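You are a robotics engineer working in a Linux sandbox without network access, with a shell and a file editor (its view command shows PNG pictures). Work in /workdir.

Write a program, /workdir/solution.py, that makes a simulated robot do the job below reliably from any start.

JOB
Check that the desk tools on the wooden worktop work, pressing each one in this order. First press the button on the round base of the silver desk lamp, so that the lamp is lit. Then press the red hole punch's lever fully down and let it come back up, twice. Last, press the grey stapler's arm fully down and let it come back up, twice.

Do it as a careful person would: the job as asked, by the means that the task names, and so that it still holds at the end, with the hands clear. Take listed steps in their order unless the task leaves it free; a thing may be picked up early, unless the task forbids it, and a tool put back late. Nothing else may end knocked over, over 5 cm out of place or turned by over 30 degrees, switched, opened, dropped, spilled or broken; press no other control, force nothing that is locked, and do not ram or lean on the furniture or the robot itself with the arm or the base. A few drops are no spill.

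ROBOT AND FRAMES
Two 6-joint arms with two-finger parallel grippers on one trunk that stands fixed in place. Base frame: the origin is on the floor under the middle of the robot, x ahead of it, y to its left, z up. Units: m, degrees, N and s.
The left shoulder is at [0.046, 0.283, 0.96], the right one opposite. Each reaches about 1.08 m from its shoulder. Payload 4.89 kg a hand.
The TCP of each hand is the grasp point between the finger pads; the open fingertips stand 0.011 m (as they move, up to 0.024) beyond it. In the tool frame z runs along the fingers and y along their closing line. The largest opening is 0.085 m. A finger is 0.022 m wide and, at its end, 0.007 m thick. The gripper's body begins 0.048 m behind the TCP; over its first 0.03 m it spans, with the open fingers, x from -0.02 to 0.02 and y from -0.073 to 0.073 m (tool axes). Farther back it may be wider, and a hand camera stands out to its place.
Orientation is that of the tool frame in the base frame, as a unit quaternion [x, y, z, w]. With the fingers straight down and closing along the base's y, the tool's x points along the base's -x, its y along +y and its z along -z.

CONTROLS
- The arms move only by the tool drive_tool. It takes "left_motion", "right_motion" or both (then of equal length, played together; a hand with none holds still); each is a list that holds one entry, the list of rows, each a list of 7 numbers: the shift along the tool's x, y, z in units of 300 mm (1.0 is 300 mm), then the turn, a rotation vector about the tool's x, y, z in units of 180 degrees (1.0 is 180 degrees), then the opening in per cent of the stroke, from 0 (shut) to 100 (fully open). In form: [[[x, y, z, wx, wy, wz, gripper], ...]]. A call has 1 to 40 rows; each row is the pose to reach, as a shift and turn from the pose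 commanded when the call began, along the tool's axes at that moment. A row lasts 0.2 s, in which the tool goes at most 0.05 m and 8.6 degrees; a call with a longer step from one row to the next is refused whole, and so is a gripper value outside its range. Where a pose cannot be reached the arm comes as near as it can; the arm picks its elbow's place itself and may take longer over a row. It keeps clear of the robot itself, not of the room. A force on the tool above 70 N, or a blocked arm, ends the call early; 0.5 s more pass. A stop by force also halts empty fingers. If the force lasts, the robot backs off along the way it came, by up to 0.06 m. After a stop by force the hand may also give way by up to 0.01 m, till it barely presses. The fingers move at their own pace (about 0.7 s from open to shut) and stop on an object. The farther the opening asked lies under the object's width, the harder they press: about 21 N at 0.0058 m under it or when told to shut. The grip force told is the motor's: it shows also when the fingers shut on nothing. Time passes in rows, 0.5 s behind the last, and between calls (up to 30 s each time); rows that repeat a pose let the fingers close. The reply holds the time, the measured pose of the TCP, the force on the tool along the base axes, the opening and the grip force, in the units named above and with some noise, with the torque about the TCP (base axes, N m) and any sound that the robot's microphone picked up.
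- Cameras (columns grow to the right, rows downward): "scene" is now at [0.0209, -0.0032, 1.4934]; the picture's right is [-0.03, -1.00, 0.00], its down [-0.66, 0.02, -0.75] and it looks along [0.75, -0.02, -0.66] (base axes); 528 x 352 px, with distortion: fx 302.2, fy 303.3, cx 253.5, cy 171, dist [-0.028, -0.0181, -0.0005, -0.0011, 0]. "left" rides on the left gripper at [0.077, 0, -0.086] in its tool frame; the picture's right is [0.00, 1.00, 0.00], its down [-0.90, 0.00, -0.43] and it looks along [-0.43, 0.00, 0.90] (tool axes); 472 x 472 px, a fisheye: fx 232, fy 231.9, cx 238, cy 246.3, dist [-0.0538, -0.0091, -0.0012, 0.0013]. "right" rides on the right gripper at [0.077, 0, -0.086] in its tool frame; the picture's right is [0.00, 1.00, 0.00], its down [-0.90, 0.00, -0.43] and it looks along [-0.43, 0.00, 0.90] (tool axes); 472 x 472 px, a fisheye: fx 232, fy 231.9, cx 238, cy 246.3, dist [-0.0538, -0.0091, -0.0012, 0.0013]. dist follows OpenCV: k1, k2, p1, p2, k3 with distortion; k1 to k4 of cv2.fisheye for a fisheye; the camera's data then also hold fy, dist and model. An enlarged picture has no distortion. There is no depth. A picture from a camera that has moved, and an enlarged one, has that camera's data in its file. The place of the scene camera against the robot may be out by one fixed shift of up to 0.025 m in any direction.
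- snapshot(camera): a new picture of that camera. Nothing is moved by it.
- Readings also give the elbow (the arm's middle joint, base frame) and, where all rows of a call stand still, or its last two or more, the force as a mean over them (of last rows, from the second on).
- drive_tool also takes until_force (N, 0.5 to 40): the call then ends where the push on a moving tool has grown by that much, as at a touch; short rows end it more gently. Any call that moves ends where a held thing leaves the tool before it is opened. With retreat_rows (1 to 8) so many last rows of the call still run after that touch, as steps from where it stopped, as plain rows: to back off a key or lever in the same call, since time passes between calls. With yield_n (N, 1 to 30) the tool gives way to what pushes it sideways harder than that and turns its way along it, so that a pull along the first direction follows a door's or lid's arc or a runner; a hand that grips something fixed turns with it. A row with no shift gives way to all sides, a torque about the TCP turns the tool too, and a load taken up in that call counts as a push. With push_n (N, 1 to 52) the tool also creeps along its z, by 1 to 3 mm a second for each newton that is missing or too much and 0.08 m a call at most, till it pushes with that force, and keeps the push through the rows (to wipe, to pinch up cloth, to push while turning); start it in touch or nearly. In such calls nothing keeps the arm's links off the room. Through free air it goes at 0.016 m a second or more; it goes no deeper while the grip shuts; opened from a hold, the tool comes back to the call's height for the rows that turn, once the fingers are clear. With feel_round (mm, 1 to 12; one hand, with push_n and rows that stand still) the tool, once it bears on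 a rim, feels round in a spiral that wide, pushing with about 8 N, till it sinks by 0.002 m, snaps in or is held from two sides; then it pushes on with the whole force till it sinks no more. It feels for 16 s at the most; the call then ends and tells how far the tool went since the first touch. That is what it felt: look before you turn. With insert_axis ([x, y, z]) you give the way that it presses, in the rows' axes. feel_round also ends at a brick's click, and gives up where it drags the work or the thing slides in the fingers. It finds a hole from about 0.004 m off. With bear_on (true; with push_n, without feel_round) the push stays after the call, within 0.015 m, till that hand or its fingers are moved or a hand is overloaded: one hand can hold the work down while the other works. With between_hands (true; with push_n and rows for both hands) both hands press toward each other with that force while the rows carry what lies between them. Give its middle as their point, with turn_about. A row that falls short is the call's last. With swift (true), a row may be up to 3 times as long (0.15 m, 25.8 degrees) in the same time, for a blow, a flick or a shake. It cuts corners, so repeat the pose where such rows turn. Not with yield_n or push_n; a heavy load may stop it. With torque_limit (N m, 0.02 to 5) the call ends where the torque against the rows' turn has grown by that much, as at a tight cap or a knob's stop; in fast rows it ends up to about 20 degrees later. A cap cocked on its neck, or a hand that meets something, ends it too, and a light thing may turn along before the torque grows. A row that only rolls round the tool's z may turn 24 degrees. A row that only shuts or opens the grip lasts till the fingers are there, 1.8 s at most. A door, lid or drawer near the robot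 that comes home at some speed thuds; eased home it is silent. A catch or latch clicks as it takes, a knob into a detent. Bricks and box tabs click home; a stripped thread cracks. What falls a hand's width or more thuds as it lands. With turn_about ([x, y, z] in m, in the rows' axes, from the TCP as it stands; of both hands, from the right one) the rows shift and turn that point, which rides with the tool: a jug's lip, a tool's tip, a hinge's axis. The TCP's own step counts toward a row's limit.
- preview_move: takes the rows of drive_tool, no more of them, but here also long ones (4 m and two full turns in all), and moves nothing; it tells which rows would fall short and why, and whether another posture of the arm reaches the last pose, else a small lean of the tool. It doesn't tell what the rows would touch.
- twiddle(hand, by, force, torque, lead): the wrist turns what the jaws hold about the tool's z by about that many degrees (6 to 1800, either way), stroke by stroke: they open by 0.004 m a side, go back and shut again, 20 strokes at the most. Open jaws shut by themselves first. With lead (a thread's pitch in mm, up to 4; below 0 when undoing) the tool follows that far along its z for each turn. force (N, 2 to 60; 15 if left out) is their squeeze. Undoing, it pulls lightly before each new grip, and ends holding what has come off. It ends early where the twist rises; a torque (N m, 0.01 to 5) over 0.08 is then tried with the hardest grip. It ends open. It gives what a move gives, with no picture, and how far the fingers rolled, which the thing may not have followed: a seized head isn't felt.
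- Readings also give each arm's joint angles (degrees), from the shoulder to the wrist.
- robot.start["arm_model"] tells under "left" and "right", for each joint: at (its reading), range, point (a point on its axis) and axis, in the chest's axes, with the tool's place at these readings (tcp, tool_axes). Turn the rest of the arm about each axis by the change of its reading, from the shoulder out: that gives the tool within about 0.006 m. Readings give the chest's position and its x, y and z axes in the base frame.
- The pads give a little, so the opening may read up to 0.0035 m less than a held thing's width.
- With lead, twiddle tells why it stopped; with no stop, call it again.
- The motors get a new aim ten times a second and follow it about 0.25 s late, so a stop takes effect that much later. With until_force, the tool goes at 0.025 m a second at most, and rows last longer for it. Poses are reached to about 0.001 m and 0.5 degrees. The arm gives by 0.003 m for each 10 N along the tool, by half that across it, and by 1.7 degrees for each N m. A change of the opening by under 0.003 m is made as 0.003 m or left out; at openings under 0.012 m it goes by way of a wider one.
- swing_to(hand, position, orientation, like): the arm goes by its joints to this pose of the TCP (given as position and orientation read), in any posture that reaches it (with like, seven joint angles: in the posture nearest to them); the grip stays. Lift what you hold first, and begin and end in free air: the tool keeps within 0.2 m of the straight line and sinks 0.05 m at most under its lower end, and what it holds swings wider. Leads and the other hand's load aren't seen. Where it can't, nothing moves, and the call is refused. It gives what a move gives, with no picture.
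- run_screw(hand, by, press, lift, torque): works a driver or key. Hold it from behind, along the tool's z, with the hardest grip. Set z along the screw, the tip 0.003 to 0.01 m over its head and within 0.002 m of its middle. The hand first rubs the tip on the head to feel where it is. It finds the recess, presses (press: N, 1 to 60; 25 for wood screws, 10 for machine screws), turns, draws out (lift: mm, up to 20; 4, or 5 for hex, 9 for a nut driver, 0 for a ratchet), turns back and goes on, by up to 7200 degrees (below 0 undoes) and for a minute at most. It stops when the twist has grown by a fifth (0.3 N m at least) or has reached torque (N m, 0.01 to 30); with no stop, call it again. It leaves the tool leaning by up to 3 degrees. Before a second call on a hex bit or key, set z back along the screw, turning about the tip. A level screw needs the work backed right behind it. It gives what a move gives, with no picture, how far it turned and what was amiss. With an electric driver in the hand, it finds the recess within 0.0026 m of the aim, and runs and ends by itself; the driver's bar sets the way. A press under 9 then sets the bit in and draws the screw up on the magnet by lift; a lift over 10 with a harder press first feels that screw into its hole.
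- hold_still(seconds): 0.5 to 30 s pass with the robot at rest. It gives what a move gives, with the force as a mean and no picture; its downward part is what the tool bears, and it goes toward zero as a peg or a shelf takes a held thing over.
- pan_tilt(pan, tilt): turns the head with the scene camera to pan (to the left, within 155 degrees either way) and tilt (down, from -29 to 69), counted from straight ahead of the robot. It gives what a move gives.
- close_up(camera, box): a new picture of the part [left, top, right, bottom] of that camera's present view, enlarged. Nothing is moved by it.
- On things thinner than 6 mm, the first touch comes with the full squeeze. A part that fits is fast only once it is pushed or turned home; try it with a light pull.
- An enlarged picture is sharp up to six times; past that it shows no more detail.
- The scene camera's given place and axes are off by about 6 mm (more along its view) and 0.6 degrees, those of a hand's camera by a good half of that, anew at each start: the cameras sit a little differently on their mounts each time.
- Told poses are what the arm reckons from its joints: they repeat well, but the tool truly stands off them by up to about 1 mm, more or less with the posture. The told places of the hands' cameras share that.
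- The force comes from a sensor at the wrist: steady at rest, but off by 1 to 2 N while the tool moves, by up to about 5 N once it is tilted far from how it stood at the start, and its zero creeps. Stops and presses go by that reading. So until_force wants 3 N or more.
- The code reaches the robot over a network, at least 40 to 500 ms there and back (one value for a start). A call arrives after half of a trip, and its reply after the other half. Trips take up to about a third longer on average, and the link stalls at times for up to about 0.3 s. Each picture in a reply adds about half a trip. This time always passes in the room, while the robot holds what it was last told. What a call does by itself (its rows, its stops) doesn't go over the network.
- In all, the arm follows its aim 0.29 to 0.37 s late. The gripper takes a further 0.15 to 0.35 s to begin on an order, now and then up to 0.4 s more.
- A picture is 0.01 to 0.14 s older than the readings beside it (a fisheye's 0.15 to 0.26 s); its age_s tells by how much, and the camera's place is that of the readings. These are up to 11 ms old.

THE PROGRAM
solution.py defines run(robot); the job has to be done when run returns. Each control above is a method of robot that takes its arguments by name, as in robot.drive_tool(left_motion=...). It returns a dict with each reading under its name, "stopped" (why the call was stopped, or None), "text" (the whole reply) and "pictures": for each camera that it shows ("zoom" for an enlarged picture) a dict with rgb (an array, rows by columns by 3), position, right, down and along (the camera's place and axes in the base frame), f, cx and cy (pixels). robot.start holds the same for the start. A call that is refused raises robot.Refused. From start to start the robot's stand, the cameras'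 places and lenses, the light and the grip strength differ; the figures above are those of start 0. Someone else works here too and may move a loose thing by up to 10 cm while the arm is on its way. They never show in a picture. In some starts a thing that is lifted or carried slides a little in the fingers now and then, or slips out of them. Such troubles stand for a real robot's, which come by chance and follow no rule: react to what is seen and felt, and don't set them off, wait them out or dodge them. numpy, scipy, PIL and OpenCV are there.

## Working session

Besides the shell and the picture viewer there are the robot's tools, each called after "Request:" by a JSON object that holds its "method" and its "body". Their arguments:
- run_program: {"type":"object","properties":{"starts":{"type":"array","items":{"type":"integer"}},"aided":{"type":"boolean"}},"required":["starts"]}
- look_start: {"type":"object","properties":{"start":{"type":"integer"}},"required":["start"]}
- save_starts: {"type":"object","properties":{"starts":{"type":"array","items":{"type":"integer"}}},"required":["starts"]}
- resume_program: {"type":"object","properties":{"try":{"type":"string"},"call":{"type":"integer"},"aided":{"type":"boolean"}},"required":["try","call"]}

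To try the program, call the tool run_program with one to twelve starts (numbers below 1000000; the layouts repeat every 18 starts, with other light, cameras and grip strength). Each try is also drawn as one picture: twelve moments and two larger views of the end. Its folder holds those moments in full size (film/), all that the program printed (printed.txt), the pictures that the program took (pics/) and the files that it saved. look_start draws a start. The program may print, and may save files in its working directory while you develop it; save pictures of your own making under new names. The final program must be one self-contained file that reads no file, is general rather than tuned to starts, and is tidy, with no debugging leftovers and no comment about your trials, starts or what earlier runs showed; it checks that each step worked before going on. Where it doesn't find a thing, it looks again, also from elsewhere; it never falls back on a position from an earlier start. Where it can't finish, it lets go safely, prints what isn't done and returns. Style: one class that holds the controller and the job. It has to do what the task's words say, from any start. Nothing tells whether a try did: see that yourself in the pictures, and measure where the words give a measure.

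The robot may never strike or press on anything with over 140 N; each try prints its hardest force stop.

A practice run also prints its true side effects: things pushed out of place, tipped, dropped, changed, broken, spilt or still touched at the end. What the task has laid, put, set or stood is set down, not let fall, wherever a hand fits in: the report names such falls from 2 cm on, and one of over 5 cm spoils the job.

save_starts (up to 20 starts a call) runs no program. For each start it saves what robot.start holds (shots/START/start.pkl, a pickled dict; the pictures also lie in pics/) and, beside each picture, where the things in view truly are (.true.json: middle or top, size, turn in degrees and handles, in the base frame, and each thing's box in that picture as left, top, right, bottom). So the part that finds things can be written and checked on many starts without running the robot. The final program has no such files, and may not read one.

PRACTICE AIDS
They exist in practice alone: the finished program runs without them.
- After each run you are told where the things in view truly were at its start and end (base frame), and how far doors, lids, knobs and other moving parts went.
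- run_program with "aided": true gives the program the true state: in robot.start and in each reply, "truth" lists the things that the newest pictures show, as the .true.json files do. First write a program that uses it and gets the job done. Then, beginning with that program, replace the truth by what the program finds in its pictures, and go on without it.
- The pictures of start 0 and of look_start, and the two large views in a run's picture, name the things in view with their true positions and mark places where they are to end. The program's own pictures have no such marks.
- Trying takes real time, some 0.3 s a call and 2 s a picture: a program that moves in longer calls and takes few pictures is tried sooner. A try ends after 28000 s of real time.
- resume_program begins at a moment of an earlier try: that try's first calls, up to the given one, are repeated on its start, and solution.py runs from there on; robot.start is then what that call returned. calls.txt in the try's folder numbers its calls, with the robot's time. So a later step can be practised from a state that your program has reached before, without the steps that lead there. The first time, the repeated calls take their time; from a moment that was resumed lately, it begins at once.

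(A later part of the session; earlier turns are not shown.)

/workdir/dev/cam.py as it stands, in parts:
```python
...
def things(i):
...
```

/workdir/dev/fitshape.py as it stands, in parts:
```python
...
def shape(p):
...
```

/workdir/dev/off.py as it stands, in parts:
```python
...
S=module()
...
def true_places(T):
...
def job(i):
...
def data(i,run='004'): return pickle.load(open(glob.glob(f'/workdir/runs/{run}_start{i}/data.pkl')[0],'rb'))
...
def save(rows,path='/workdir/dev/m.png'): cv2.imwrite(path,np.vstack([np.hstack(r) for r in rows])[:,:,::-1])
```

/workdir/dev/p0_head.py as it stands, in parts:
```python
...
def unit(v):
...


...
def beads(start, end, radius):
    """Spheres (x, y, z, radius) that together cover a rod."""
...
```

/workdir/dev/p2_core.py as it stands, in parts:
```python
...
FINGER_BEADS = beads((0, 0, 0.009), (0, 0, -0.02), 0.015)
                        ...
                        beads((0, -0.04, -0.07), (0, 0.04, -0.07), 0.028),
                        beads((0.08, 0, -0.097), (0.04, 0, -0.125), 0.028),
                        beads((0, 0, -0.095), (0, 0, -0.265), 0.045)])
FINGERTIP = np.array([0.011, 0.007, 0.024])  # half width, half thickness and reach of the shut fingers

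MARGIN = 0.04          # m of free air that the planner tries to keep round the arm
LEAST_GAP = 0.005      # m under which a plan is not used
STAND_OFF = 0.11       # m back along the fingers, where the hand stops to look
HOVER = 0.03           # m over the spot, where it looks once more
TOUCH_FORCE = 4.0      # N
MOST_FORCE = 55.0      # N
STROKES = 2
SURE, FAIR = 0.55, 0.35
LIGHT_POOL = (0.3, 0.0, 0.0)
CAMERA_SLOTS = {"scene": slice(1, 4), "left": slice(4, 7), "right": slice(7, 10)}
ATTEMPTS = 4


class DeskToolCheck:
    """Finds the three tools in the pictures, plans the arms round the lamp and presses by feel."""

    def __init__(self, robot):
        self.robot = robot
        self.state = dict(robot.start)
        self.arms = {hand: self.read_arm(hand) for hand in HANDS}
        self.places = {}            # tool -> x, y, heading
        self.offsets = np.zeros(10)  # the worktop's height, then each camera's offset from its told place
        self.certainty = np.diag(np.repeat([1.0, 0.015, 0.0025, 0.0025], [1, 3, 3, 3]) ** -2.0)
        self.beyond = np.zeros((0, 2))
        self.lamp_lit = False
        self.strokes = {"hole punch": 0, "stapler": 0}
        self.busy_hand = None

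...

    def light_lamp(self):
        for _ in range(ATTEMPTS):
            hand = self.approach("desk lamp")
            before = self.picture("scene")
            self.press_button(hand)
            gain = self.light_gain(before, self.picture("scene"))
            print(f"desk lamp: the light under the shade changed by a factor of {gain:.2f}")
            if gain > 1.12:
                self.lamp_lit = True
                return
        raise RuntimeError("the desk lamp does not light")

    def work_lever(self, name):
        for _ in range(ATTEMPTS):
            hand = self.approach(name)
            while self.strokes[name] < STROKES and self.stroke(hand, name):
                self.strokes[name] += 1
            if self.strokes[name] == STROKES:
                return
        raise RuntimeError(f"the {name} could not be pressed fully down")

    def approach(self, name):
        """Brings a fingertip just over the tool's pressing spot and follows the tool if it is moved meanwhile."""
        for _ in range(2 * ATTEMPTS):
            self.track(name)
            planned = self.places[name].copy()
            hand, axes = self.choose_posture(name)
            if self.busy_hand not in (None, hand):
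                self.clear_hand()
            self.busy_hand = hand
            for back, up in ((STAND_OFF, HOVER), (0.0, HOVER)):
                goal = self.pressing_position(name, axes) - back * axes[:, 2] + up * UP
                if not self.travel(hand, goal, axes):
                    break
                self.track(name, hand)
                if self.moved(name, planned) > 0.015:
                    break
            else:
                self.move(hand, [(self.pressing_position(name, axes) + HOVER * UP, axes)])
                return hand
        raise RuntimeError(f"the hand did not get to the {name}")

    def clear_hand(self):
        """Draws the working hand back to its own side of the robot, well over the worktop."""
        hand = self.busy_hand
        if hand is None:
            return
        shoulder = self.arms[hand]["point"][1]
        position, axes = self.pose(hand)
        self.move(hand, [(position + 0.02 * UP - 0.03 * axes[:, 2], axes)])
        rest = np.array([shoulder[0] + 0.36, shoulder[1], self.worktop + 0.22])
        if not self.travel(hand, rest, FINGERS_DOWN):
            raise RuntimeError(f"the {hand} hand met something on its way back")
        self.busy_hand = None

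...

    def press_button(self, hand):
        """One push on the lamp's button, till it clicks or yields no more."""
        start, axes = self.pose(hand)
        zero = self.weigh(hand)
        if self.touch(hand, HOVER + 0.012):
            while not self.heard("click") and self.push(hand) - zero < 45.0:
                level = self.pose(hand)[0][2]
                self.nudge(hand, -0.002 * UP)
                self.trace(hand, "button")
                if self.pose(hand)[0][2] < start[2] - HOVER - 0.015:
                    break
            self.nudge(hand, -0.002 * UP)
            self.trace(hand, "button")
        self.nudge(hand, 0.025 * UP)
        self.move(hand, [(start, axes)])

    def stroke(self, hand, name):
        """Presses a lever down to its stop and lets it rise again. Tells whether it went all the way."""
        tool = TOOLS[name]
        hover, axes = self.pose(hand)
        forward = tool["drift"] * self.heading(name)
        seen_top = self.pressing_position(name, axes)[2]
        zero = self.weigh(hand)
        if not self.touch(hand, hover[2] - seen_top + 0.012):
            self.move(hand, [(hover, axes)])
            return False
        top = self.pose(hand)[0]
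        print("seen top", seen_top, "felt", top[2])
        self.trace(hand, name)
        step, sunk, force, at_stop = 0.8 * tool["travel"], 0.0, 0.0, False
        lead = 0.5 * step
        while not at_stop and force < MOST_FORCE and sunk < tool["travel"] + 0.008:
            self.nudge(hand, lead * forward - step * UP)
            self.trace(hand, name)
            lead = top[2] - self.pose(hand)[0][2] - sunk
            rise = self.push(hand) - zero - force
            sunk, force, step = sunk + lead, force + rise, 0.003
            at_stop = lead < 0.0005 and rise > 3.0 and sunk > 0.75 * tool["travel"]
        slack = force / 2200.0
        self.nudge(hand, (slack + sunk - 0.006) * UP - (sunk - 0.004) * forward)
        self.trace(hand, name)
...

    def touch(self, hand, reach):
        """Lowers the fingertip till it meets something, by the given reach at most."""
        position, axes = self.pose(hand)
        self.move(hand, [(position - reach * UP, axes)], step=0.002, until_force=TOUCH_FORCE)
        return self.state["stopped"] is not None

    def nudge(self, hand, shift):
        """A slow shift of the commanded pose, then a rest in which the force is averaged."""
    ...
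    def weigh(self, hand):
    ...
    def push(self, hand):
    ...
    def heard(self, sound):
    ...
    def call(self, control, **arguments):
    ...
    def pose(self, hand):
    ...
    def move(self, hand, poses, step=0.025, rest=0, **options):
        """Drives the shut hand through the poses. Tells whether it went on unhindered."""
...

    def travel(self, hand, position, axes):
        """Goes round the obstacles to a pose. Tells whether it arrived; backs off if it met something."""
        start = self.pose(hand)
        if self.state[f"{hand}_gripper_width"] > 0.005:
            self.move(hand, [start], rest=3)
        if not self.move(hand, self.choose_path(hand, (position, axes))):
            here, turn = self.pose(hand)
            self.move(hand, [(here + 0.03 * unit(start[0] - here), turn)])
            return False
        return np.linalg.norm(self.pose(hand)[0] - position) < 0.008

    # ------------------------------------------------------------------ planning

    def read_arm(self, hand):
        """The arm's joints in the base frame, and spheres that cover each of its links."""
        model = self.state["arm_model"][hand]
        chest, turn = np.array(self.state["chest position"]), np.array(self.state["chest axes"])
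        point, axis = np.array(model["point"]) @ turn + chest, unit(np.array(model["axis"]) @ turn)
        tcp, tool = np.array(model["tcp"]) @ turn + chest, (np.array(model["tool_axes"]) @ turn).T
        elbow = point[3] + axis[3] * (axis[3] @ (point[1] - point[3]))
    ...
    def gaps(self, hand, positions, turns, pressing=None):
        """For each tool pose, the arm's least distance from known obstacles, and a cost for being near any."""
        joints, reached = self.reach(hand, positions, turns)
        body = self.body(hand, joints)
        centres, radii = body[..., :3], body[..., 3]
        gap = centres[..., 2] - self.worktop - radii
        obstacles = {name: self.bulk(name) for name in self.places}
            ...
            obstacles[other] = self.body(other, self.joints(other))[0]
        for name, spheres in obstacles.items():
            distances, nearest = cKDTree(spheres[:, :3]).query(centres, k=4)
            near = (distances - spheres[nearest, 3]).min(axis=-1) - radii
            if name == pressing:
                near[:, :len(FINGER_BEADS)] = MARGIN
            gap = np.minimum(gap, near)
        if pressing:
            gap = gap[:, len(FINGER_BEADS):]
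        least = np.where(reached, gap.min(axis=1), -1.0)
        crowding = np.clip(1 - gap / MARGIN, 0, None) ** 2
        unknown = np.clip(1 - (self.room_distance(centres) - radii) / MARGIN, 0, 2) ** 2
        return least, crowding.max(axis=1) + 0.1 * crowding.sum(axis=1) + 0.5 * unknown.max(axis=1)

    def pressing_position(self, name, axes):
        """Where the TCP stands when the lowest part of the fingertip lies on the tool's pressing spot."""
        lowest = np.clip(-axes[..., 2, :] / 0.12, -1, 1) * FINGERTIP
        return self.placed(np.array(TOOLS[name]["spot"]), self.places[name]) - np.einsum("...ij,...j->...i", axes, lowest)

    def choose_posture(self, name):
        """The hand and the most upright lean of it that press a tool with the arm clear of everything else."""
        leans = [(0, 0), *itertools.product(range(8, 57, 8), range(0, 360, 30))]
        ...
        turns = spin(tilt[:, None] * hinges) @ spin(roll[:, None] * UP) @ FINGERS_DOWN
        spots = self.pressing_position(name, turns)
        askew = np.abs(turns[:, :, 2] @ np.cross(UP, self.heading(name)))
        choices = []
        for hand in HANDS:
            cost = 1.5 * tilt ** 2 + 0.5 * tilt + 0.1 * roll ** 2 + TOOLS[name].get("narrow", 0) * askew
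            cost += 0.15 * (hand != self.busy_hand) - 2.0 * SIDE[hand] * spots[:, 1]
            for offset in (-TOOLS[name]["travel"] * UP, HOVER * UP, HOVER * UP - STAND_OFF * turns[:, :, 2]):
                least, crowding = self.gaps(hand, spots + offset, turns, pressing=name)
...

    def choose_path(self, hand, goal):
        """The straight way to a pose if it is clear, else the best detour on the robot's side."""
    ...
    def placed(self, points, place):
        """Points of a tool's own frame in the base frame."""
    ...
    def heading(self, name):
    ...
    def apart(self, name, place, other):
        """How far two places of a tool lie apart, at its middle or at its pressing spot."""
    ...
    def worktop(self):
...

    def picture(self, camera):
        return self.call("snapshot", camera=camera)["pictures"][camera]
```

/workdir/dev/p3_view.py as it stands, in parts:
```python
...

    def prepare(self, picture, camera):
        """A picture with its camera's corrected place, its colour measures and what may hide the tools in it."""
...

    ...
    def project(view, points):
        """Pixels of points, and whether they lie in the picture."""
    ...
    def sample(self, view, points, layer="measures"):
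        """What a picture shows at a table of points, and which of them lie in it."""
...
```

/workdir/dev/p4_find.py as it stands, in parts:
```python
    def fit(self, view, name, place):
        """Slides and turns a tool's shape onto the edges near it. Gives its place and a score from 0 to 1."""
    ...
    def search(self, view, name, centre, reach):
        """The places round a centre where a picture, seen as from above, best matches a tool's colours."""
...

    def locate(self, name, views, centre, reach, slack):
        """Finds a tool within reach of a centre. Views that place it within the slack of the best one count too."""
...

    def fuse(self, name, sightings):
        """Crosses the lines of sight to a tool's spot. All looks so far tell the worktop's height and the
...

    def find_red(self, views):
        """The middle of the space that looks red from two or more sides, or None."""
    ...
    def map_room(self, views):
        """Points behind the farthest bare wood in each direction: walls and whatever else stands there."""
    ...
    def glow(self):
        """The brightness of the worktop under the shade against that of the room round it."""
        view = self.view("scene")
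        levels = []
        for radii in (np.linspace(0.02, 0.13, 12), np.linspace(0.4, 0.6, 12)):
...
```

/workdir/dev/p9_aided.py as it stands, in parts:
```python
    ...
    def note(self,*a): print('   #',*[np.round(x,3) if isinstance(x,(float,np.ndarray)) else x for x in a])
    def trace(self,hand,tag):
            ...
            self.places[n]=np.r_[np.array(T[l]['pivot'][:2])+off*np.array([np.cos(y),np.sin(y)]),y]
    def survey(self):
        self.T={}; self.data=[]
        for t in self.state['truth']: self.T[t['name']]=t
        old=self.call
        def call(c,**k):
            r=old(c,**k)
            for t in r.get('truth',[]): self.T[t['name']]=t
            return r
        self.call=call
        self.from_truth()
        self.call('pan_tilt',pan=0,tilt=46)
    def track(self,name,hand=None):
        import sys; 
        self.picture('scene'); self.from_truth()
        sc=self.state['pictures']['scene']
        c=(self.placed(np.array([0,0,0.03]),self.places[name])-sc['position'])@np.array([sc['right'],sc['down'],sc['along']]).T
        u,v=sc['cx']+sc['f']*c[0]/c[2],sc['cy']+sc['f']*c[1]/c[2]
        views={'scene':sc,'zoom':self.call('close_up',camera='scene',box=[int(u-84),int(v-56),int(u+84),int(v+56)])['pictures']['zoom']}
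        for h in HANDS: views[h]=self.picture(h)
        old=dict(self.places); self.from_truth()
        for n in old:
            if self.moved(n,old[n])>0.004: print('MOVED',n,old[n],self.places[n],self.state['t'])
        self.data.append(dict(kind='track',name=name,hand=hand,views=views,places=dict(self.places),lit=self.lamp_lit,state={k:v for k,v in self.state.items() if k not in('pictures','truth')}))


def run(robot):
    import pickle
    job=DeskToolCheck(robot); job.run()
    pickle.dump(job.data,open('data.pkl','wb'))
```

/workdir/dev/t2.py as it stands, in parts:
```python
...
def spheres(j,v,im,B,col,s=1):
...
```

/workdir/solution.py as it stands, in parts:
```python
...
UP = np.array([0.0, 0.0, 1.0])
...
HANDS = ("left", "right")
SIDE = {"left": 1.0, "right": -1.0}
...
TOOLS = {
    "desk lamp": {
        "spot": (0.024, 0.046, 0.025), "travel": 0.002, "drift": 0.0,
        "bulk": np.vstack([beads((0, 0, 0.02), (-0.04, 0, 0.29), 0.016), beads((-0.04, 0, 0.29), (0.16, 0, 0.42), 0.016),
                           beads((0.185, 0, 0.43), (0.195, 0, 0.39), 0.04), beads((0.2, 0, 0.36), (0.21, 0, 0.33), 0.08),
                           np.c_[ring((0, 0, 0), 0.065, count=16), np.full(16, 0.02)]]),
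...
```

```bash
cd /workdir/dev; mkdir -p old; cp p*.py old/
python3 - <<'EOF'
import re
s=open('p2_core.py').read()

s=s.replace('''                        beads((0.08, 0, -0.097), (0.04, 0, -0.125), 0.028),
''','''                        beads((0.08, 0, -0.097), (0.04, 0, -0.125), 0.028), (-0.05, 0, -0.125, 0.03),
''')
a=s.index('MARGIN = 0.04'); b=s.index('class DeskToolCheck')
s=s[:a]+'''MARGIN = 0.04            # m of free air that the planner tries to keep round the arm
LEAST_GAP = 0.005        # m under which a plan is not used
STAND_OFF = 0.11         # m back along the fingers, where the hand stops to look
HOVER = 0.03             # m over the spot, where it looks once more
SEARCH_REACH = 0.13      # m round its last place, in which a moved tool is sought
TOUCH_FORCE = 4.0        # N
MOST_FORCE = 58.0        # N
SURE, FAIR = 0.55, 0.35  # scores of a shape's fit: enough to find a tool, and enough to confirm it
STROKES = 2
ATTEMPTS = 4
GLANCES = ((0, 48), (25, 42), (-25, 42), (0, 30), (0, 60))  # pan and tilt of the head for further looks

# The unknowns that all looks share: the worktop's height, then each camera's offset from its told place.
CAMERA_SLOTS = {"scene": slice(1, 4), "left": slice(4, 7), "right": slice(7, 10)}
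FIRST_CERTAINTY = np.diag(np.repeat([1.0, 0.015, 0.0025, 0.0025], [1, 3, 3, 3]) ** -2.0)


'''+s[b:]
a=s.index('        self.places = {} '); b=s.index('        self.lamp_lit = False')
s=s[:a]+'''        self.pictures = dict(robot.start["pictures"])
        self.offsets, self.certainty = np.zeros(10), FIRST_CERTAINTY
        self.places = {}                # tool -> x, y, heading
        self.beyond = np.zeros((0, 2))  # points past the edge of the bare worktop
'''+s[b:]

a=s.index('    def light_lamp'); b=s.index('    def clear_hand')
s=s[:a]+'''    def light_lamp(self):
        for _ in range(ATTEMPTS):
            hand = self.approach("desk lamp")
            before = self.glow()
            clicked = self.press_button(hand)
            self.look("scene")
            gain = self.glow() / before
            print(f"desk lamp: {'a' if clicked else 'no'} click, light under the shade changed by a factor of {gain:.2f}")
            if gain > (1.04 if clicked else 1.15):
                self.lamp_lit = True
                return
        raise RuntimeError("the desk lamp does not light")

    def work_lever(self, name):
        for _ in range(ATTEMPTS):
            hand = self.approach(name)
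            while self.stroke(hand, name):
                self.strokes[name] += 1
                if self.strokes[name] == STROKES:
                    return
                if not self.centre_over(hand, name):
                    break
        raise RuntimeError(f"the {name} could not be pressed fully down")

    def approach(self, name):
        """Brings a fingertip just over the tool's pressing spot and follows the tool if it is moved meanwhile."""
        for _ in range(2 * ATTEMPTS):
            if not self.track(name):
                self.clear_hand()
                del self.places[name]
                self.look(*CAMERA_SLOTS)
                self.survey()
            hand, axes = self.choose_posture(name)
            if self.busy_hand not in (None, hand):
                self.clear_hand()
            self.busy_hand = hand
            if (self.travel(hand, self.hover_position(name, axes) - STAND_OFF * axes[:, 2], axes)
                    and self.unmoved(name)
                    and self.travel(hand, self.hover_position(name, axes), axes, until_force=2 * TOUCH_FORCE)
                    and self.centre_over(hand, name)):
                return hand
        raise RuntimeError(f"the hand did not get to the {name}")

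    def unmoved(self, name):
        """Looks again. Tells whether the tool shows and everything stands about where it stood."""
        before = dict(self.places)
        return self.track(name) and all(self.apart(tool, before[tool], self.places[tool]) < 0.02 for tool in TOOLS)

    def centre_over(self, hand, name):
        """A last look from close by, and the small correction that it calls for."""
        axes = self.pose(hand)[1]
        return self.unmoved(name) and self.move(hand, [(self.hover_position(name, axes), axes)], rest=1)

'''+s[b:]

a=s.index('    def press_button'); b=s.index('    def touch(')
s=s[:a]+'''    def press_button(self, hand):
        """One push on the lamp's button, till it clicks or yields no more. Tells whether it clicked."""
        hover, axes = self.pose(hand)
        zero = self.weigh(hand)
        touched = self.touch(hand, HOVER + 0.012)
        clicked = self.heard("click")
        self.trace(hand, "button")
        for _ in range(12 * touched):
            self.nudge(hand, -0.002 * UP)
            self.trace(hand, "button")
            clicked = clicked or self.heard("click")
            if clicked or self.push(hand) - zero > 42.0:
                break
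        self.nudge(hand, 0.025 * UP)
        self.move(hand, [(hover, axes)], rest=1)
        return clicked

    def stroke(self, hand, name):
        """Presses a lever down to its stop and lets it rise again. Tells whether it went all the way."""
        travel, forward = TOOLS[name]["travel"], TOOLS[name]["drift"] * self.heading(name)
        hover, axes = self.pose(hand)
        zero = self.weigh(hand)
        if not self.touch(hand, HOVER + travel + 0.006):
            self.move(hand, [(hover, axes)])
            return False
        self.trace(hand, name)
        felt = self.pose(hand)[0][2]
        self.note("felt-seen", felt - hover[2] + HOVER)
        top = max(felt, hover[2] - HOVER - 0.008)
        sunk, force, driven, at_stop = top - felt, 0.0, top - felt, False
        step = max(0.8 * travel - sunk, 0.003)
        gained = 0.5 * step
        while not at_stop and sunk < travel + 0.008:
            self.nudge(hand, gained * forward - step * UP)
            self.trace(hand, name)
            gained, rise = top - self.pose(hand)[0][2] - sunk, self.push(hand) - zero - force
            sunk, force, driven, step = sunk + gained, force + rise, driven + step, 0.003
            at_stop = force > MOST_FORCE or (gained < 0.0005 and rise > 3.0)
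        self.nudge(hand, (driven - 0.005) * UP - max(sunk - 0.004, 0.0) * forward)
        self.trace(hand, name)
        carried = self.push(hand)
        self.nudge(hand, 0.02 * UP)
        self.move(hand, [(hover, axes)], rest=1)
        carried -= self.weigh(hand)
        print(f"{name}: down by {1000 * sunk:.1f} mm with {force:.0f} N, followed the finger up with {carried:.1f} N")
        full = at_stop and sunk > 0.7 * travel
        if full and carried < 0.5 and not self.risen(hand, top):
            raise RuntimeError(f"the {name} does not come back up")
        return full

    def risen(self, hand, top):
        """Feels lightly whether a lever is back near the height where it was first met."""
        hover, axes = self.pose(hand)
        met = self.touch(hand, hover[2] - top + 0.007)
        self.move(hand, [(hover, axes)], rest=1)
        return met

'''+s[b:]

a=s.index('    def travel('); b=s.index('    # ------------------------------------------------------------------ planning')
s=s[:a]+'''    def travel(self, hand, position, axes, **options):
        """Goes round the obstacles to a pose. Tells whether it arrived; backs off if it met something."""
        start = self.pose(hand)
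        if self.state[f"{hand}_gripper_width"] > 0.005:
            self.move(hand, [start], rest=3)
        if not self.move(hand, self.choose_path(hand, (position, axes)), **options):
            here, turn = self.pose(hand)
            self.move(hand, [(here + 0.03 * unit(start[0] - here), turn)])
            return False
        return np.linalg.norm(self.pose(hand)[0] - position) < 0.008

'''+s[b:]

a=s.index('        for name, spheres in obstacles.items():'); b=s.index('    def choose_posture')
s=s[:a]+'''        for name, spheres in obstacles.items():
            near = (cdist(centres.reshape(-1, 3), spheres[:, :3]) - spheres[:, 3]).min(axis=1).reshape(gap.shape) - radii
            if name == pressing:
                near[:, :len(FINGER_BEADS)] = MARGIN
            gap = np.minimum(gap, near)
        room = cdist(centres[..., :2].reshape(-1, 2), self.beyond).min(axis=1, initial=1.0).reshape(gap.shape) - radii
        if pressing:
            gap = gap[:, len(FINGER_BEADS):]
        least = np.where(reached, gap.min(axis=1), -1.0)
        crowding = np.clip(1 - gap / MARGIN, 0, None) ** 2
        unknown = np.clip(1 - room / MARGIN, 0, 2) ** 2
        return least, crowding.max(axis=1) + 0.1 * crowding.sum(axis=1) + 0.5 * unknown.max(axis=1)

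    def hover_position(self, name, axes):
        """Where the TCP stands when the lowest part of the fingertip hovers over the tool's pressing spot."""
        lowest = np.clip(-axes[..., 2, :] / 0.12, -1, 1) * FINGERTIP * (0.7, 0.7, 1.0)
        spot = self.placed(np.array(TOOLS[name]["spot"]), self.places[name])
        return spot + HOVER * UP - np.einsum("...ij,...j->...i", axes, lowest)

'''+s[b:]
s=s.replace('''        spots = self.pressing_position(name, turns)
        askew = np.abs(turns[:, :, 2] @ np.cross(UP, self.heading(name)))
''','''        spots = self.hover_position(name, turns)
''')
s=s.replace(''' + 0.1 * roll ** 2 + TOOLS[name].get("narrow", 0) * askew''',''' + 0.1 * roll ** 2''')
s=s.replace('''(-TOOLS[name]["travel"] * UP, HOVER * UP, HOVER * UP - STAND_OFF * turns[:, :, 2])''','''(-(HOVER + TOOLS[name]["travel"]) * UP, 0.0, -STAND_OFF * turns[:, :, 2])''')
a=s.index('    def picture(self, camera)')
s=s[:a]+'''    def survey(self):
        """Finds the tools that have no place yet, looking from elsewhere for as long as one does not show."""
        for glance in (None, *GLANCES):
            if glance:
                self.look_elsewhere(*glance)
            if not self.places:
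                self.find_punch()
            for name in TOOLS:
                if self.places and name not in self.places:
                    centre = np.mean(list(self.places.values()), axis=0)
                    if self.locate(name, self.views("scene"), centre, 0.35):
                        self.locate(name, self.views(*CAMERA_SLOTS), self.places[name], 0.04, slack=0.03)
            if len(self.places) == len(TOOLS):
                if not len(self.beyond):
                    self.map_room(self.views(*CAMERA_SLOTS))
                return
        raise RuntimeError("not found: " + ", ".join(name for name in TOOLS if name not in self.places))

    def find_punch(self):
        """Finds the hole punch by its colour, and with it the height of the worktop."""
        views = self.views(*CAMERA_SLOTS)
        red = self.find_red(views)
        if red is not None:
            height = red[2] - 0.03
            for slack in (0.06, 0.03):
                self.offsets, self.certainty = np.r_[height, np.zeros(9)], FIRST_CERTAINTY
                self.locate("hole punch", views, red, 0.06, slack)
                height = self.worktop

    def track(self, name):
        """Looks for the tools round their last places. Tells whether the named one shows."""
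        cameras = [self.busy_hand] if self.busy_hand else []
        self.look("scene", *cameras)
        scene, = self.views("scene")
        for other in TOOLS:
            if other != name and self.fit(scene, other, self.places[other])[1] < SURE:
                self.locate(other, [scene], self.places[other], SEARCH_REACH)
        views = [self.enlarge(scene, name), *self.views(*cameras)]
        return self.locate(name, views, self.places[name], SEARCH_REACH)

    def look_elsewhere(self, pan, tilt):
        """Turns the head, and draws both hands a little back and aside for new pictures."""
        self.call("pan_tilt", pan=pan, tilt=tilt)
        for hand in HANDS:
            position, axes = self.pose(hand)
            if position[0] > 0.42:
                self.move(hand, [(position + (-0.05, 0.02 * SIDE[hand], 0.0), axes)], until_force=2 * TOUCH_FORCE)
        self.look(*CAMERA_SLOTS)

'''
open('p2_core.py','w').write(s)

s=open('p3_view.py').read()
s=s.replace('''    def prepare(self, picture, camera):''','''    def look(self, *cameras):
        for camera in cameras:
            self.pictures[camera] = self.call("snapshot", camera=camera)["pictures"][camera]

    def views(self, *cameras):
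        return [self.prepare(self.pictures[camera], camera) for camera in cameras]

    def enlarge(self, scene, name):
        """A close-up of the part of the scene camera's view that lies round a tool."""
        half = np.array([84, 56])
        middle, _ = self.project(scene, self.placed(0.03 * UP, self.places[name]))
        middle = np.clip(middle, half, scene["rgb"].shape[1::-1] - half)
        box = np.r_[middle - half, middle + half].astype(int).tolist()
        return self.prepare(self.call("close_up", camera="scene", box=box)["pictures"]["zoom"], "scene")

    def prepare(self, picture, camera):''')
open('p3_view.py','w').write(s)

s=open('p4_find.py').read()
a=s.index('    def locate('); b=s.index('    def fuse(')
s=s[:a]+'''    def locate(self, name, views, centre, reach, slack=0.02):
        """Finds a tool within reach of a centre. Views that place it within the slack of the best one count too."""
        def agree(place, other):
            return self.apart(name, place, other) < slack and np.cos(place[2] - other[2]) > np.cos(np.radians(15))

        known = [self.places[name]] if name in self.places else []
        fits = [[self.fit(view, name, place) for place in known + self.search(view, name, centre, reach)]
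                for view in views]
        best, score = max(itertools.chain(*fits), key=lambda fit: fit[1], default=(None, 0))
        self.note("locate", name, score, best)
        if score <= (FAIR if known and agree(best, known[0]) else SURE):
            return False
        sightings = []
        for view, own in zip(views, fits):
            near = [fit for fit in own + [self.fit(view, name, best)] if agree(fit[0], best)]
            place, score = max(near, key=lambda fit: fit[1], default=(None, 0))
            self.note("   view", view["camera"], score, place)
            if score > FAIR:
                sightings.append((view, place, score))
        self.fuse(name, sightings)
        return True

'''+s[b:]
s=s.replace('''        view = self.view("scene")
''','''        view, = self.views("scene")
''').replace("LIGHT_POOL","(0.3, 0.0, 0.0)")
open('p4_find.py','w').write(s)
EOF
cat > p8_end.py <<'EOF'

def run(robot):
    DeskToolCheck(robot).run()
EOF
cat > t4.py <<'EOF'
# replay survey + tracking on the aided data
from off import *
import time
def err(j,n,P):
    sp=np.array(S.TOOLS[n]['spot'])
    return np.r_[1000*(j.placed(sp,j.places[n])-j.placed(sp,P[n]))[:2],np.degrees((j.places[n][2]-P[n][2]+np.pi)%(2*np.pi)-np.pi)].round().astype(int).tolist()
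for i in map(int,sys.argv[1:]):
    j=job(i); P=true_places(things(i)); t=time.time(); log=[]
    j.note=lambda *a: log.append(f'{a[2]:.2f}') if a[0]!='locate' else log.append(f'|{a[1][:1]}{a[2]:.2f}:')
    j.survey()
    print(i,f'{time.time()-t:.0f}s z {1000*(j.worktop-.87):.1f}',*[err(j,n,P) for n in S.TOOLS],*log)
    try: D=data(i)
    except IndexError: continue
    for e in D:
        if e['kind']=='light':
            g=[]
            for v in e['views']: j.pictures['scene']=v; g.append(j.glow())
            print('   glow',np.round(g,2),round(g[1]/g[0],2)); continue
        j.state.update(e['state']); j.busy_hand=e['hand']; log.clear(); t=time.time()
        j.call=lambda c,**k:{'pictures':e['views']}
        ok=j.track(e['name'])
        print('  ',e['name'][:5],e['hand'],ok,f'{time.time()-t:.1f}s z {1000*(j.worktop-.87):.1f}',err(j,e['name'],P),*log)
EOF
(python3 t4.py 1 2 6 7 > a.txt 2>&1 &  python3 t4.py 10 12 14 17 > b.txt 2>&1; wait); cat a.txt b.txt
```

```text
1 12s z -3.5 [5, 0, 1] [4, 2, 0] [4, 2, 0] |h0.99: 0.99 0.97 0.94 |h0.99: 0.99 0.98 0.95 |d0.99: 0.99 |d0.99: 0.99 0.97 0.97 |s0.96: 0.96 |s0.99: 0.96 0.99 0.75
   desk  None True 1.9s z -3.5 [2, -2, 1] |d0.97: 0.97
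   desk  right True 3.2s z -3.3 [4, -1, 1] |d0.98: 0.96 0.98
   desk  right True 5.4s z -3.2 [4, 0, 0] |d0.97: 0.90 0.97
   glow [0.96 1.34] 1.39
   hole  None True 1.9s z -3.2 [3, 0, 0] |h0.96: 0.96
   hole  left True 3.2s z -2.8 [4, -1, 0] |h0.97: 0.97 0.96
   hole  left True 5.1s z -2.6 [4, -1, 0] |h0.97: 0.97 0.95
   stapl None True 1.9s z -2.6 [3, 1, 0] |s0.99: 0.99
   stapl left True 3.3s z -2.1 [1, 3, 0] |s0.93: 0.93 0.87
   stapl left True 5.2s z -1.5 [0, 5, 0] |s0.95: 0.95 0.92
2 9s z -3.6 [1, -6, 1] [1, -4, 0] [2, -5, 0] |h0.99: 0.99 0.91 0.97 |h0.99: 0.99 0.91 0.97 |d0.99: 0.99 |d0.99: 0.99 0.96 0.97 |s0.96: 0.96 |s0.96: 0.96 0.96 0.73
   desk  None True 2.0s z -3.6 [-3, -6, 0] |d0.97: 0.97
   desk  right True 3.3s z -3.2 [2, -5, 0] |d0.97: 0.97 0.97
   desk  right True 5.3s z -2.7 [1, -4, 0] |d0.98: 0.98 0.98
   glow [1.05 1.46] 1.39
   hole  None True 1.9s z -2.7 [3, -5, -1] |h0.97: 0.97
   hole  left True 3.3s z -2.6 [0, -5, 0] |h0.97: 0.97 0.95
   hole  left True 5.2s z -2.5 [1, -6, -1] |h0.96: 0.96 0.96
   stapl None True 1.9s z -2.5 [2, -5, 0] |s0.97: 0.97
   stapl left True 3.3s z -2.4 [2, -5, -1] |s0.92: 0.92 0.45
   stapl left True 5.2s z -2.2 [1, -3, -1] |s0.94: 0.94 0.92
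6 10s z -5.9 [6, -2, 1] [5, 0, 0] [7, 2, 0] |h0.99: 0.99 0.98 0.96 |h0.99: 0.99 0.98 0.97 |d0.99: 0.99 |d0.99: 0.99 0.96 0.98 |s0.96: 0.96 |s0.96: 0.96 0.84 0.90
   desk  None True 1.9s z -5.9 [5, -3, 1] |d0.97: 0.97
   desk  right True 3.2s z -5.7 [6, 0, 0] |d0.97: 0.97 0.97
   desk  right True 5.3s z -5.4 [6, 0, 0] |d0.98: 0.98 0.96
   glow [1.1  1.42] 1.28
   hole  None True 1.9s z -5.4 [4, 0, 0] |h0.98: 0.98
   hole  left True 3.3s z -5.1 [5, -1, 0] |h0.98: 0.98 0.96
   hole  left True 5.2s z -5.2 [5, 0, 0] |h0.98: 0.98 0.86
   stapl None True 1.9s z -5.2 [5, 2, 1] |s0.96: 0.96
   stapl left True 3.3s z -4.3 [2, 5, 0] |s0.90: 0.90 0.87
   stapl left True 5.5s z -3.3 [1, 7, 0] |s0.92: 0.92 0.89
7 13s z -5.8 [-1, -4, 1] [-1, -1, -1] [0, 1, 0] |h0.98: 0.98 0.79 0.95 |h0.99: 0.99 0.81 0.98 |d0.98: 0.98 |d0.98: 0.98 0.96 0.98 |s0.94: 0.94 |s0.98: 0.95 0.98 0.83
   desk  None True 2.0s z -5.8 [-5, -4, 0] |d0.95: 0.95
   desk  right True 3.4s z -5.2 [-2, -3, 0] |d0.96: 0.95 0.96
   desk  right True 5.1s z -4.3 [-2, -2, 0] |d0.97: 0.96 0.97
   glow [1.03 1.43] 1.38
   hole  None True 1.8s z -4.3 [-2, 0, -1] |h0.95: 0.95
   hole  left True 3.1s z -4.2 [-1, 0, -1] |h0.95: 0.95 0.95
   hole  left True 5.0s z -4.0 [0, 0, -1] |h0.95: 0.95 0.94
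   stapl None True 1.8s z -4.0 [0, 2, -1] |s0.99: 0.99
   stapl left True 3.2s z -3.8 [-2, 1, 0] |s0.92: 0.92 0.86
   stapl left True 5.1s z -3.8 [-2, 1, 0] |s0.93: 0.93 0.91
10 12s z -2.4 [1, -3, 1] [0, -1, 0] [0, -1, 0] |h0.99: 0.99 0.91 0.97 |h0.99: 0.99 0.91 0.97 |d0.98: 0.98 |d0.99: 0.99 0.97 0.98 |s0.96: 0.96 |s0.96: 0.96 0.45 0.89
   desk  None True 1.9s z -2.4 [-1, -3, 0] |d0.96: 0.96
   desk  right True 3.2s z -2.2 [0, -2, 0] |d0.97: 0.96 0.97
   desk  right True 5.2s z -1.9 [0, -1, 0] |d0.97: 0.97 0.97
   glow [1.06 1.42] 1.35
   hole  None True 1.9s z -1.9 [-1, -1, 0] |h0.97: 0.97
   hole  left True 3.3s z -1.6 [0, -2, 0] |h0.97: 0.97 0.94
   hole  left True 5.1s z -1.3 [0, -2, -1] |h0.97: 0.97 0.95
   stapl None True 1.9s z -1.3 [0, -1, 0] |s0.98: 0.98
   stapl left True 3.3s z -0.9 [-1, 0, 0] |s0.92: 0.92 0.85
   stapl left True 5.2s z -0.7 [-1, 1, 0] |s0.94: 0.94 0.92
12 13s z -1.4 [-4, 0, 0] [-2, 1, 0] [-2, 0, 0] |h0.99: 0.99 0.93 0.97 |h0.99: 0.99 0.93 0.97 |d0.98: 0.98 |d0.98: 0.98 0.97 0.97 |s0.95: 0.95 |s0.96: 0.95 0.97 0.77
   desk  None True 1.9s z -1.4 [-10, -2, 0] |d0.95: 0.95
   desk  right True 3.2s z -0.9 [-5, 0, 0] |d0.96: 0.95 0.96
   desk  right True 5.1s z -0.3 [-5, 1, 0] |d0.97: 0.97 0.97
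   glow [1.08 1.46] 1.36
   hole  None True 1.9s z -0.3 [-3, 1, -1] |h0.97: 0.97
   hole  left True 3.3s z -0.5 [-2, 1, 0] |h0.97: 0.97 0.95
   hole  left True 5.2s z -0.4 [-1, 1, 0] |h0.97: 0.97 0.95
   stapl None True 1.9s z -0.4 [-2, 2, -1] |s0.96: 0.96
   stapl left True 3.2s z -0.6 [-3, 0, 0] |s0.90: 0.90 0.87
   stapl left True 5.2s z -0.8 [-2, 0, 0] |s0.94: 0.92 0.94
14 12s z 2.6 [-3, 1, 1] [0, -1, 0] [-2, -1, 0] |h0.99: 0.99 0.97 0.97 |h0.99: 0.99 0.97 0.96 |d0.98: 0.98 |d0.98: 0.98 0.97 0.97 |s0.95: 0.95 |s0.95: 0.95 0.42 0.84
   desk  None True 1.8s z 2.6 [0, -2, 1] |d0.96: 0.96
   desk  right True 3.3s z 2.7 [-1, 1, 1] |d0.96: 0.96 0.94
   desk  right True 5.1s z 2.8 [-1, 1, 0] |d0.97: 0.97 0.89
   glow [1.04 1.44] 1.38
   hole  None True 1.9s z 2.8 [-3, -3, 1] |h0.95: 0.95
   hole  left True 3.3s z 2.3 [-2, -2, 1] |h0.96: 0.96 0.95
   hole  left True 5.3s z 2.5 [0, -3, -1] |h0.95: 0.95 0.95
   stapl None True 2.0s z 2.5 [-3, -2, 1] |s0.97: 0.97
   stapl left True 3.4s z 2.5 [-3, -2, 1] |s0.91: 0.91 0.49
   stapl left True 5.3s z 2.4 [-1, -2, 0] |s0.93: 0.93 0.92
17 13s z 5.3 [-7, -2, 1] [-4, -1, 0] [-5, -2, 0] |h0.99: 0.99 0.91 0.94 |h0.99: 0.99 0.93 0.95 |d0.99: 0.99 |d0.99: 0.99 0.97 0.96 |s0.96: 0.96 |s0.99: 0.96 0.99 0.78
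   desk  None True 1.9s z 5.3 [-7, -3, 0] |d0.97: 0.97
   desk  right True 3.1s z 4.9 [-9, -1, 0] |d0.97: 0.97 0.94
   desk  right True 4.8s z 4.6 [-9, -1, 0] |d0.98: 0.98 0.96
   glow [1.04 1.45] 1.4
   hole  None True 1.8s z 4.6 [-8, -2, 0] |h0.96: 0.96
   hole  left True 3.2s z 3.8 [-3, 0, 0] |h0.96: 0.96 0.96
   hole  left True 5.1s z 3.4 [-2, 0, 0] |h0.97: 0.97 0.96
   stapl None True 1.8s z 3.4 [-5, -1, 0] |s0.96: 0.96
   stapl left True 3.2s z 3.3 [-4, -1, 0] |s0.90: 0.90 0.51
   stapl left True 5.2s z 3.2 [-3, -2, 0] |s0.95: 0.94 0.95
```

```bash
cd /workdir/dev; cat > t5.py <<'EOF'
from off import *
rows=[]
for i in (17,6,12):
    st=start(i); D=[e for e in data(i) if e['kind']=='track' and e['hand']]
    ims=[st['pictures']['right']['rgb'],D[0]['views']['right']['rgb'],D[1]['views']['right']['rgb'],D[3]['views']['left']['rgb']]
    rows.append([cv2.resize(im[200:472,90:390],None,fx=1.5,fy=1.5,interpolation=cv2.INTER_CUBIC) for im in ims])
save(rows)
EOF
python3 t5.py
```

```text
(no output)
```

View /workdir/dev/m.png

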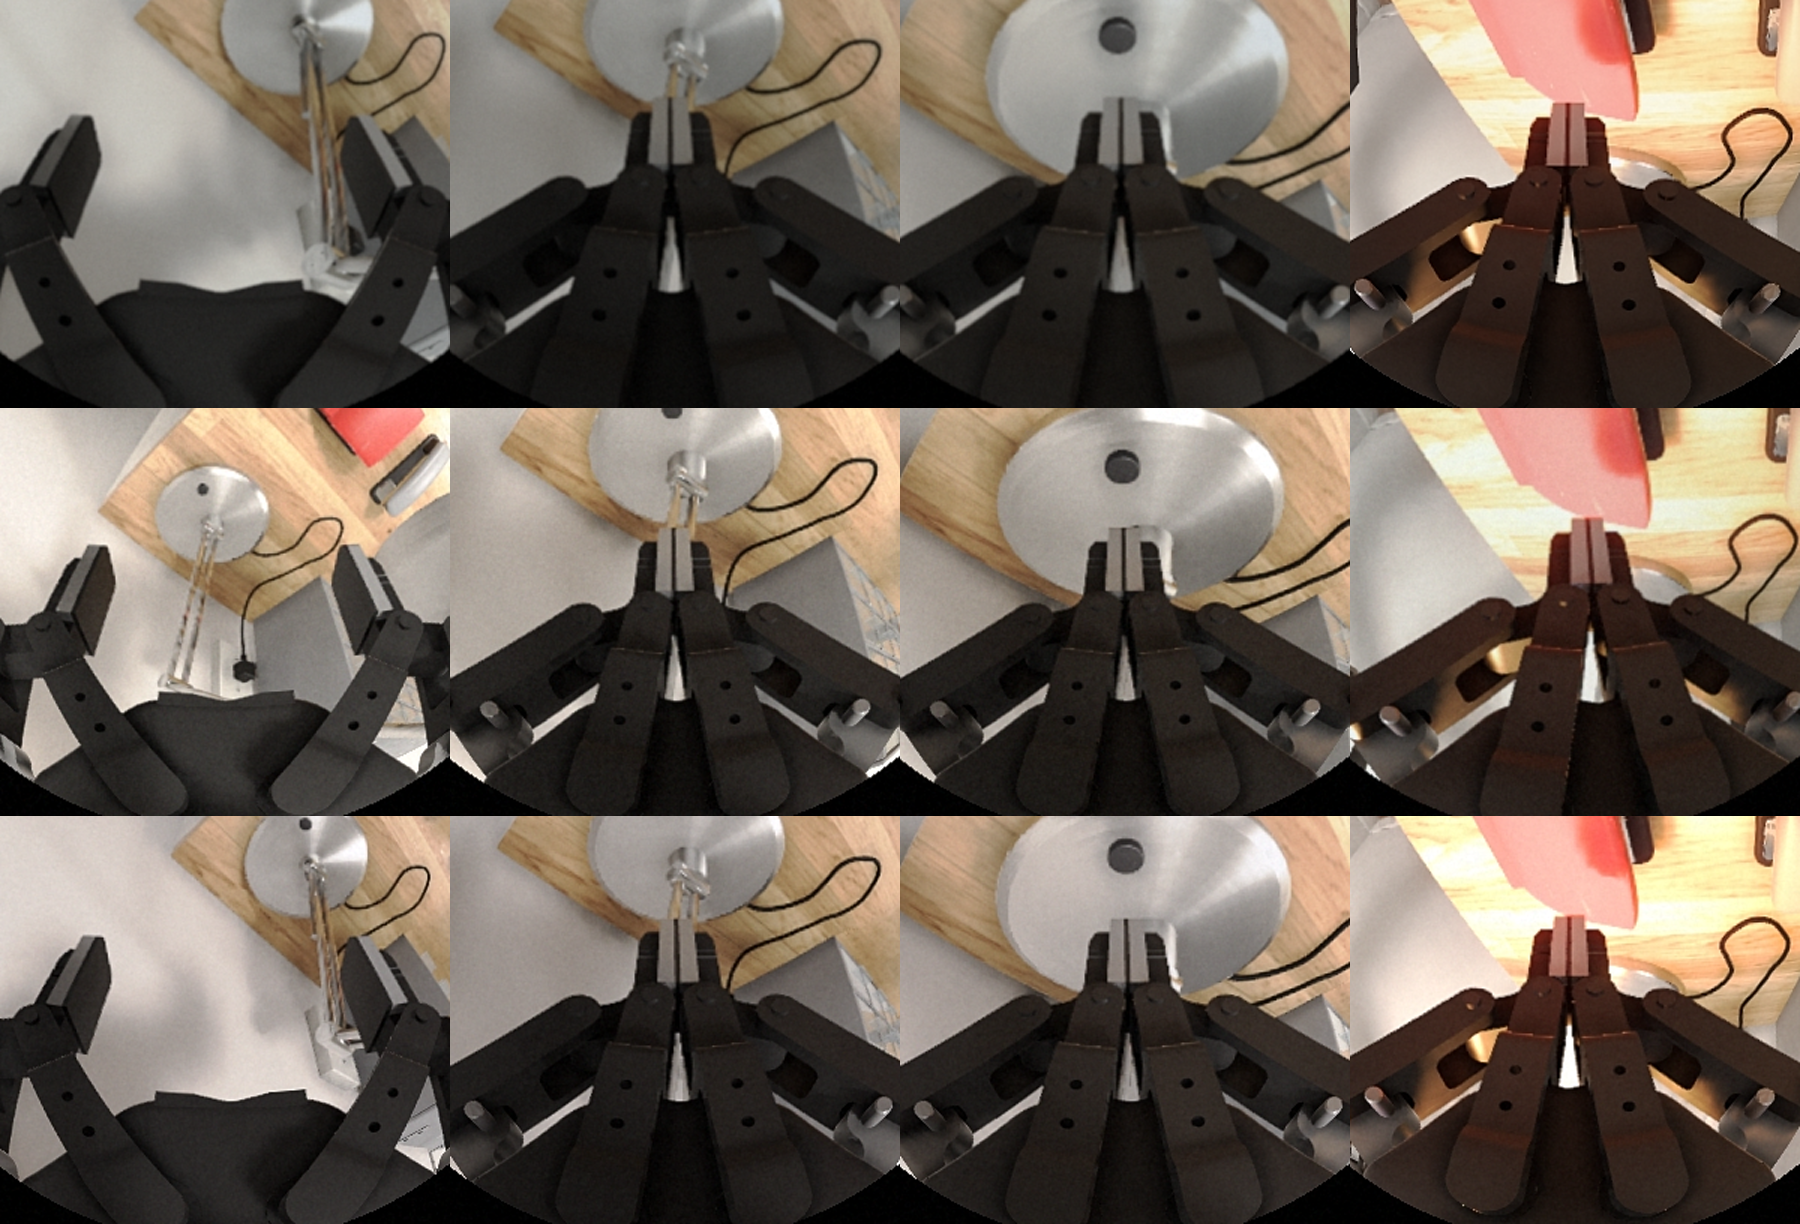

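```bash
cd /workdir/dev; cat > t6.py <<'EOF'
from off import *
ims=[]
for i in (1,2,6,7,10,12,14,17):
    j=job(i); D=[e for e in data(i) if e['kind']=='track' and e['hand']]
    for e in (D[0],D[4]):
        j.state.update(e['state']); h=e['hand']; v=j.prepare(e['views'][h],h); p,A=j.pose(h)
        y,z=np.meshgrid(np.arange(-0.03,0.03,0.0003),np.arange(0.045,-0.03,-0.0003))
        pts=np.dstack([np.full(y.shape,0.011),y,z])@A.T+p
        im,_=j.sample(v,pts,'rgb'); im=im.copy()
        for yy in range(0,200,33): im[::4,yy+1]=(0,255,0)
        for zz in range(17,250,33): im[zz,::4]=(0,255,0)
        ims.append(im)
save([ims[:8],ims[8:]])
EOF
python3 t6.py
```

```text
(no output)
```

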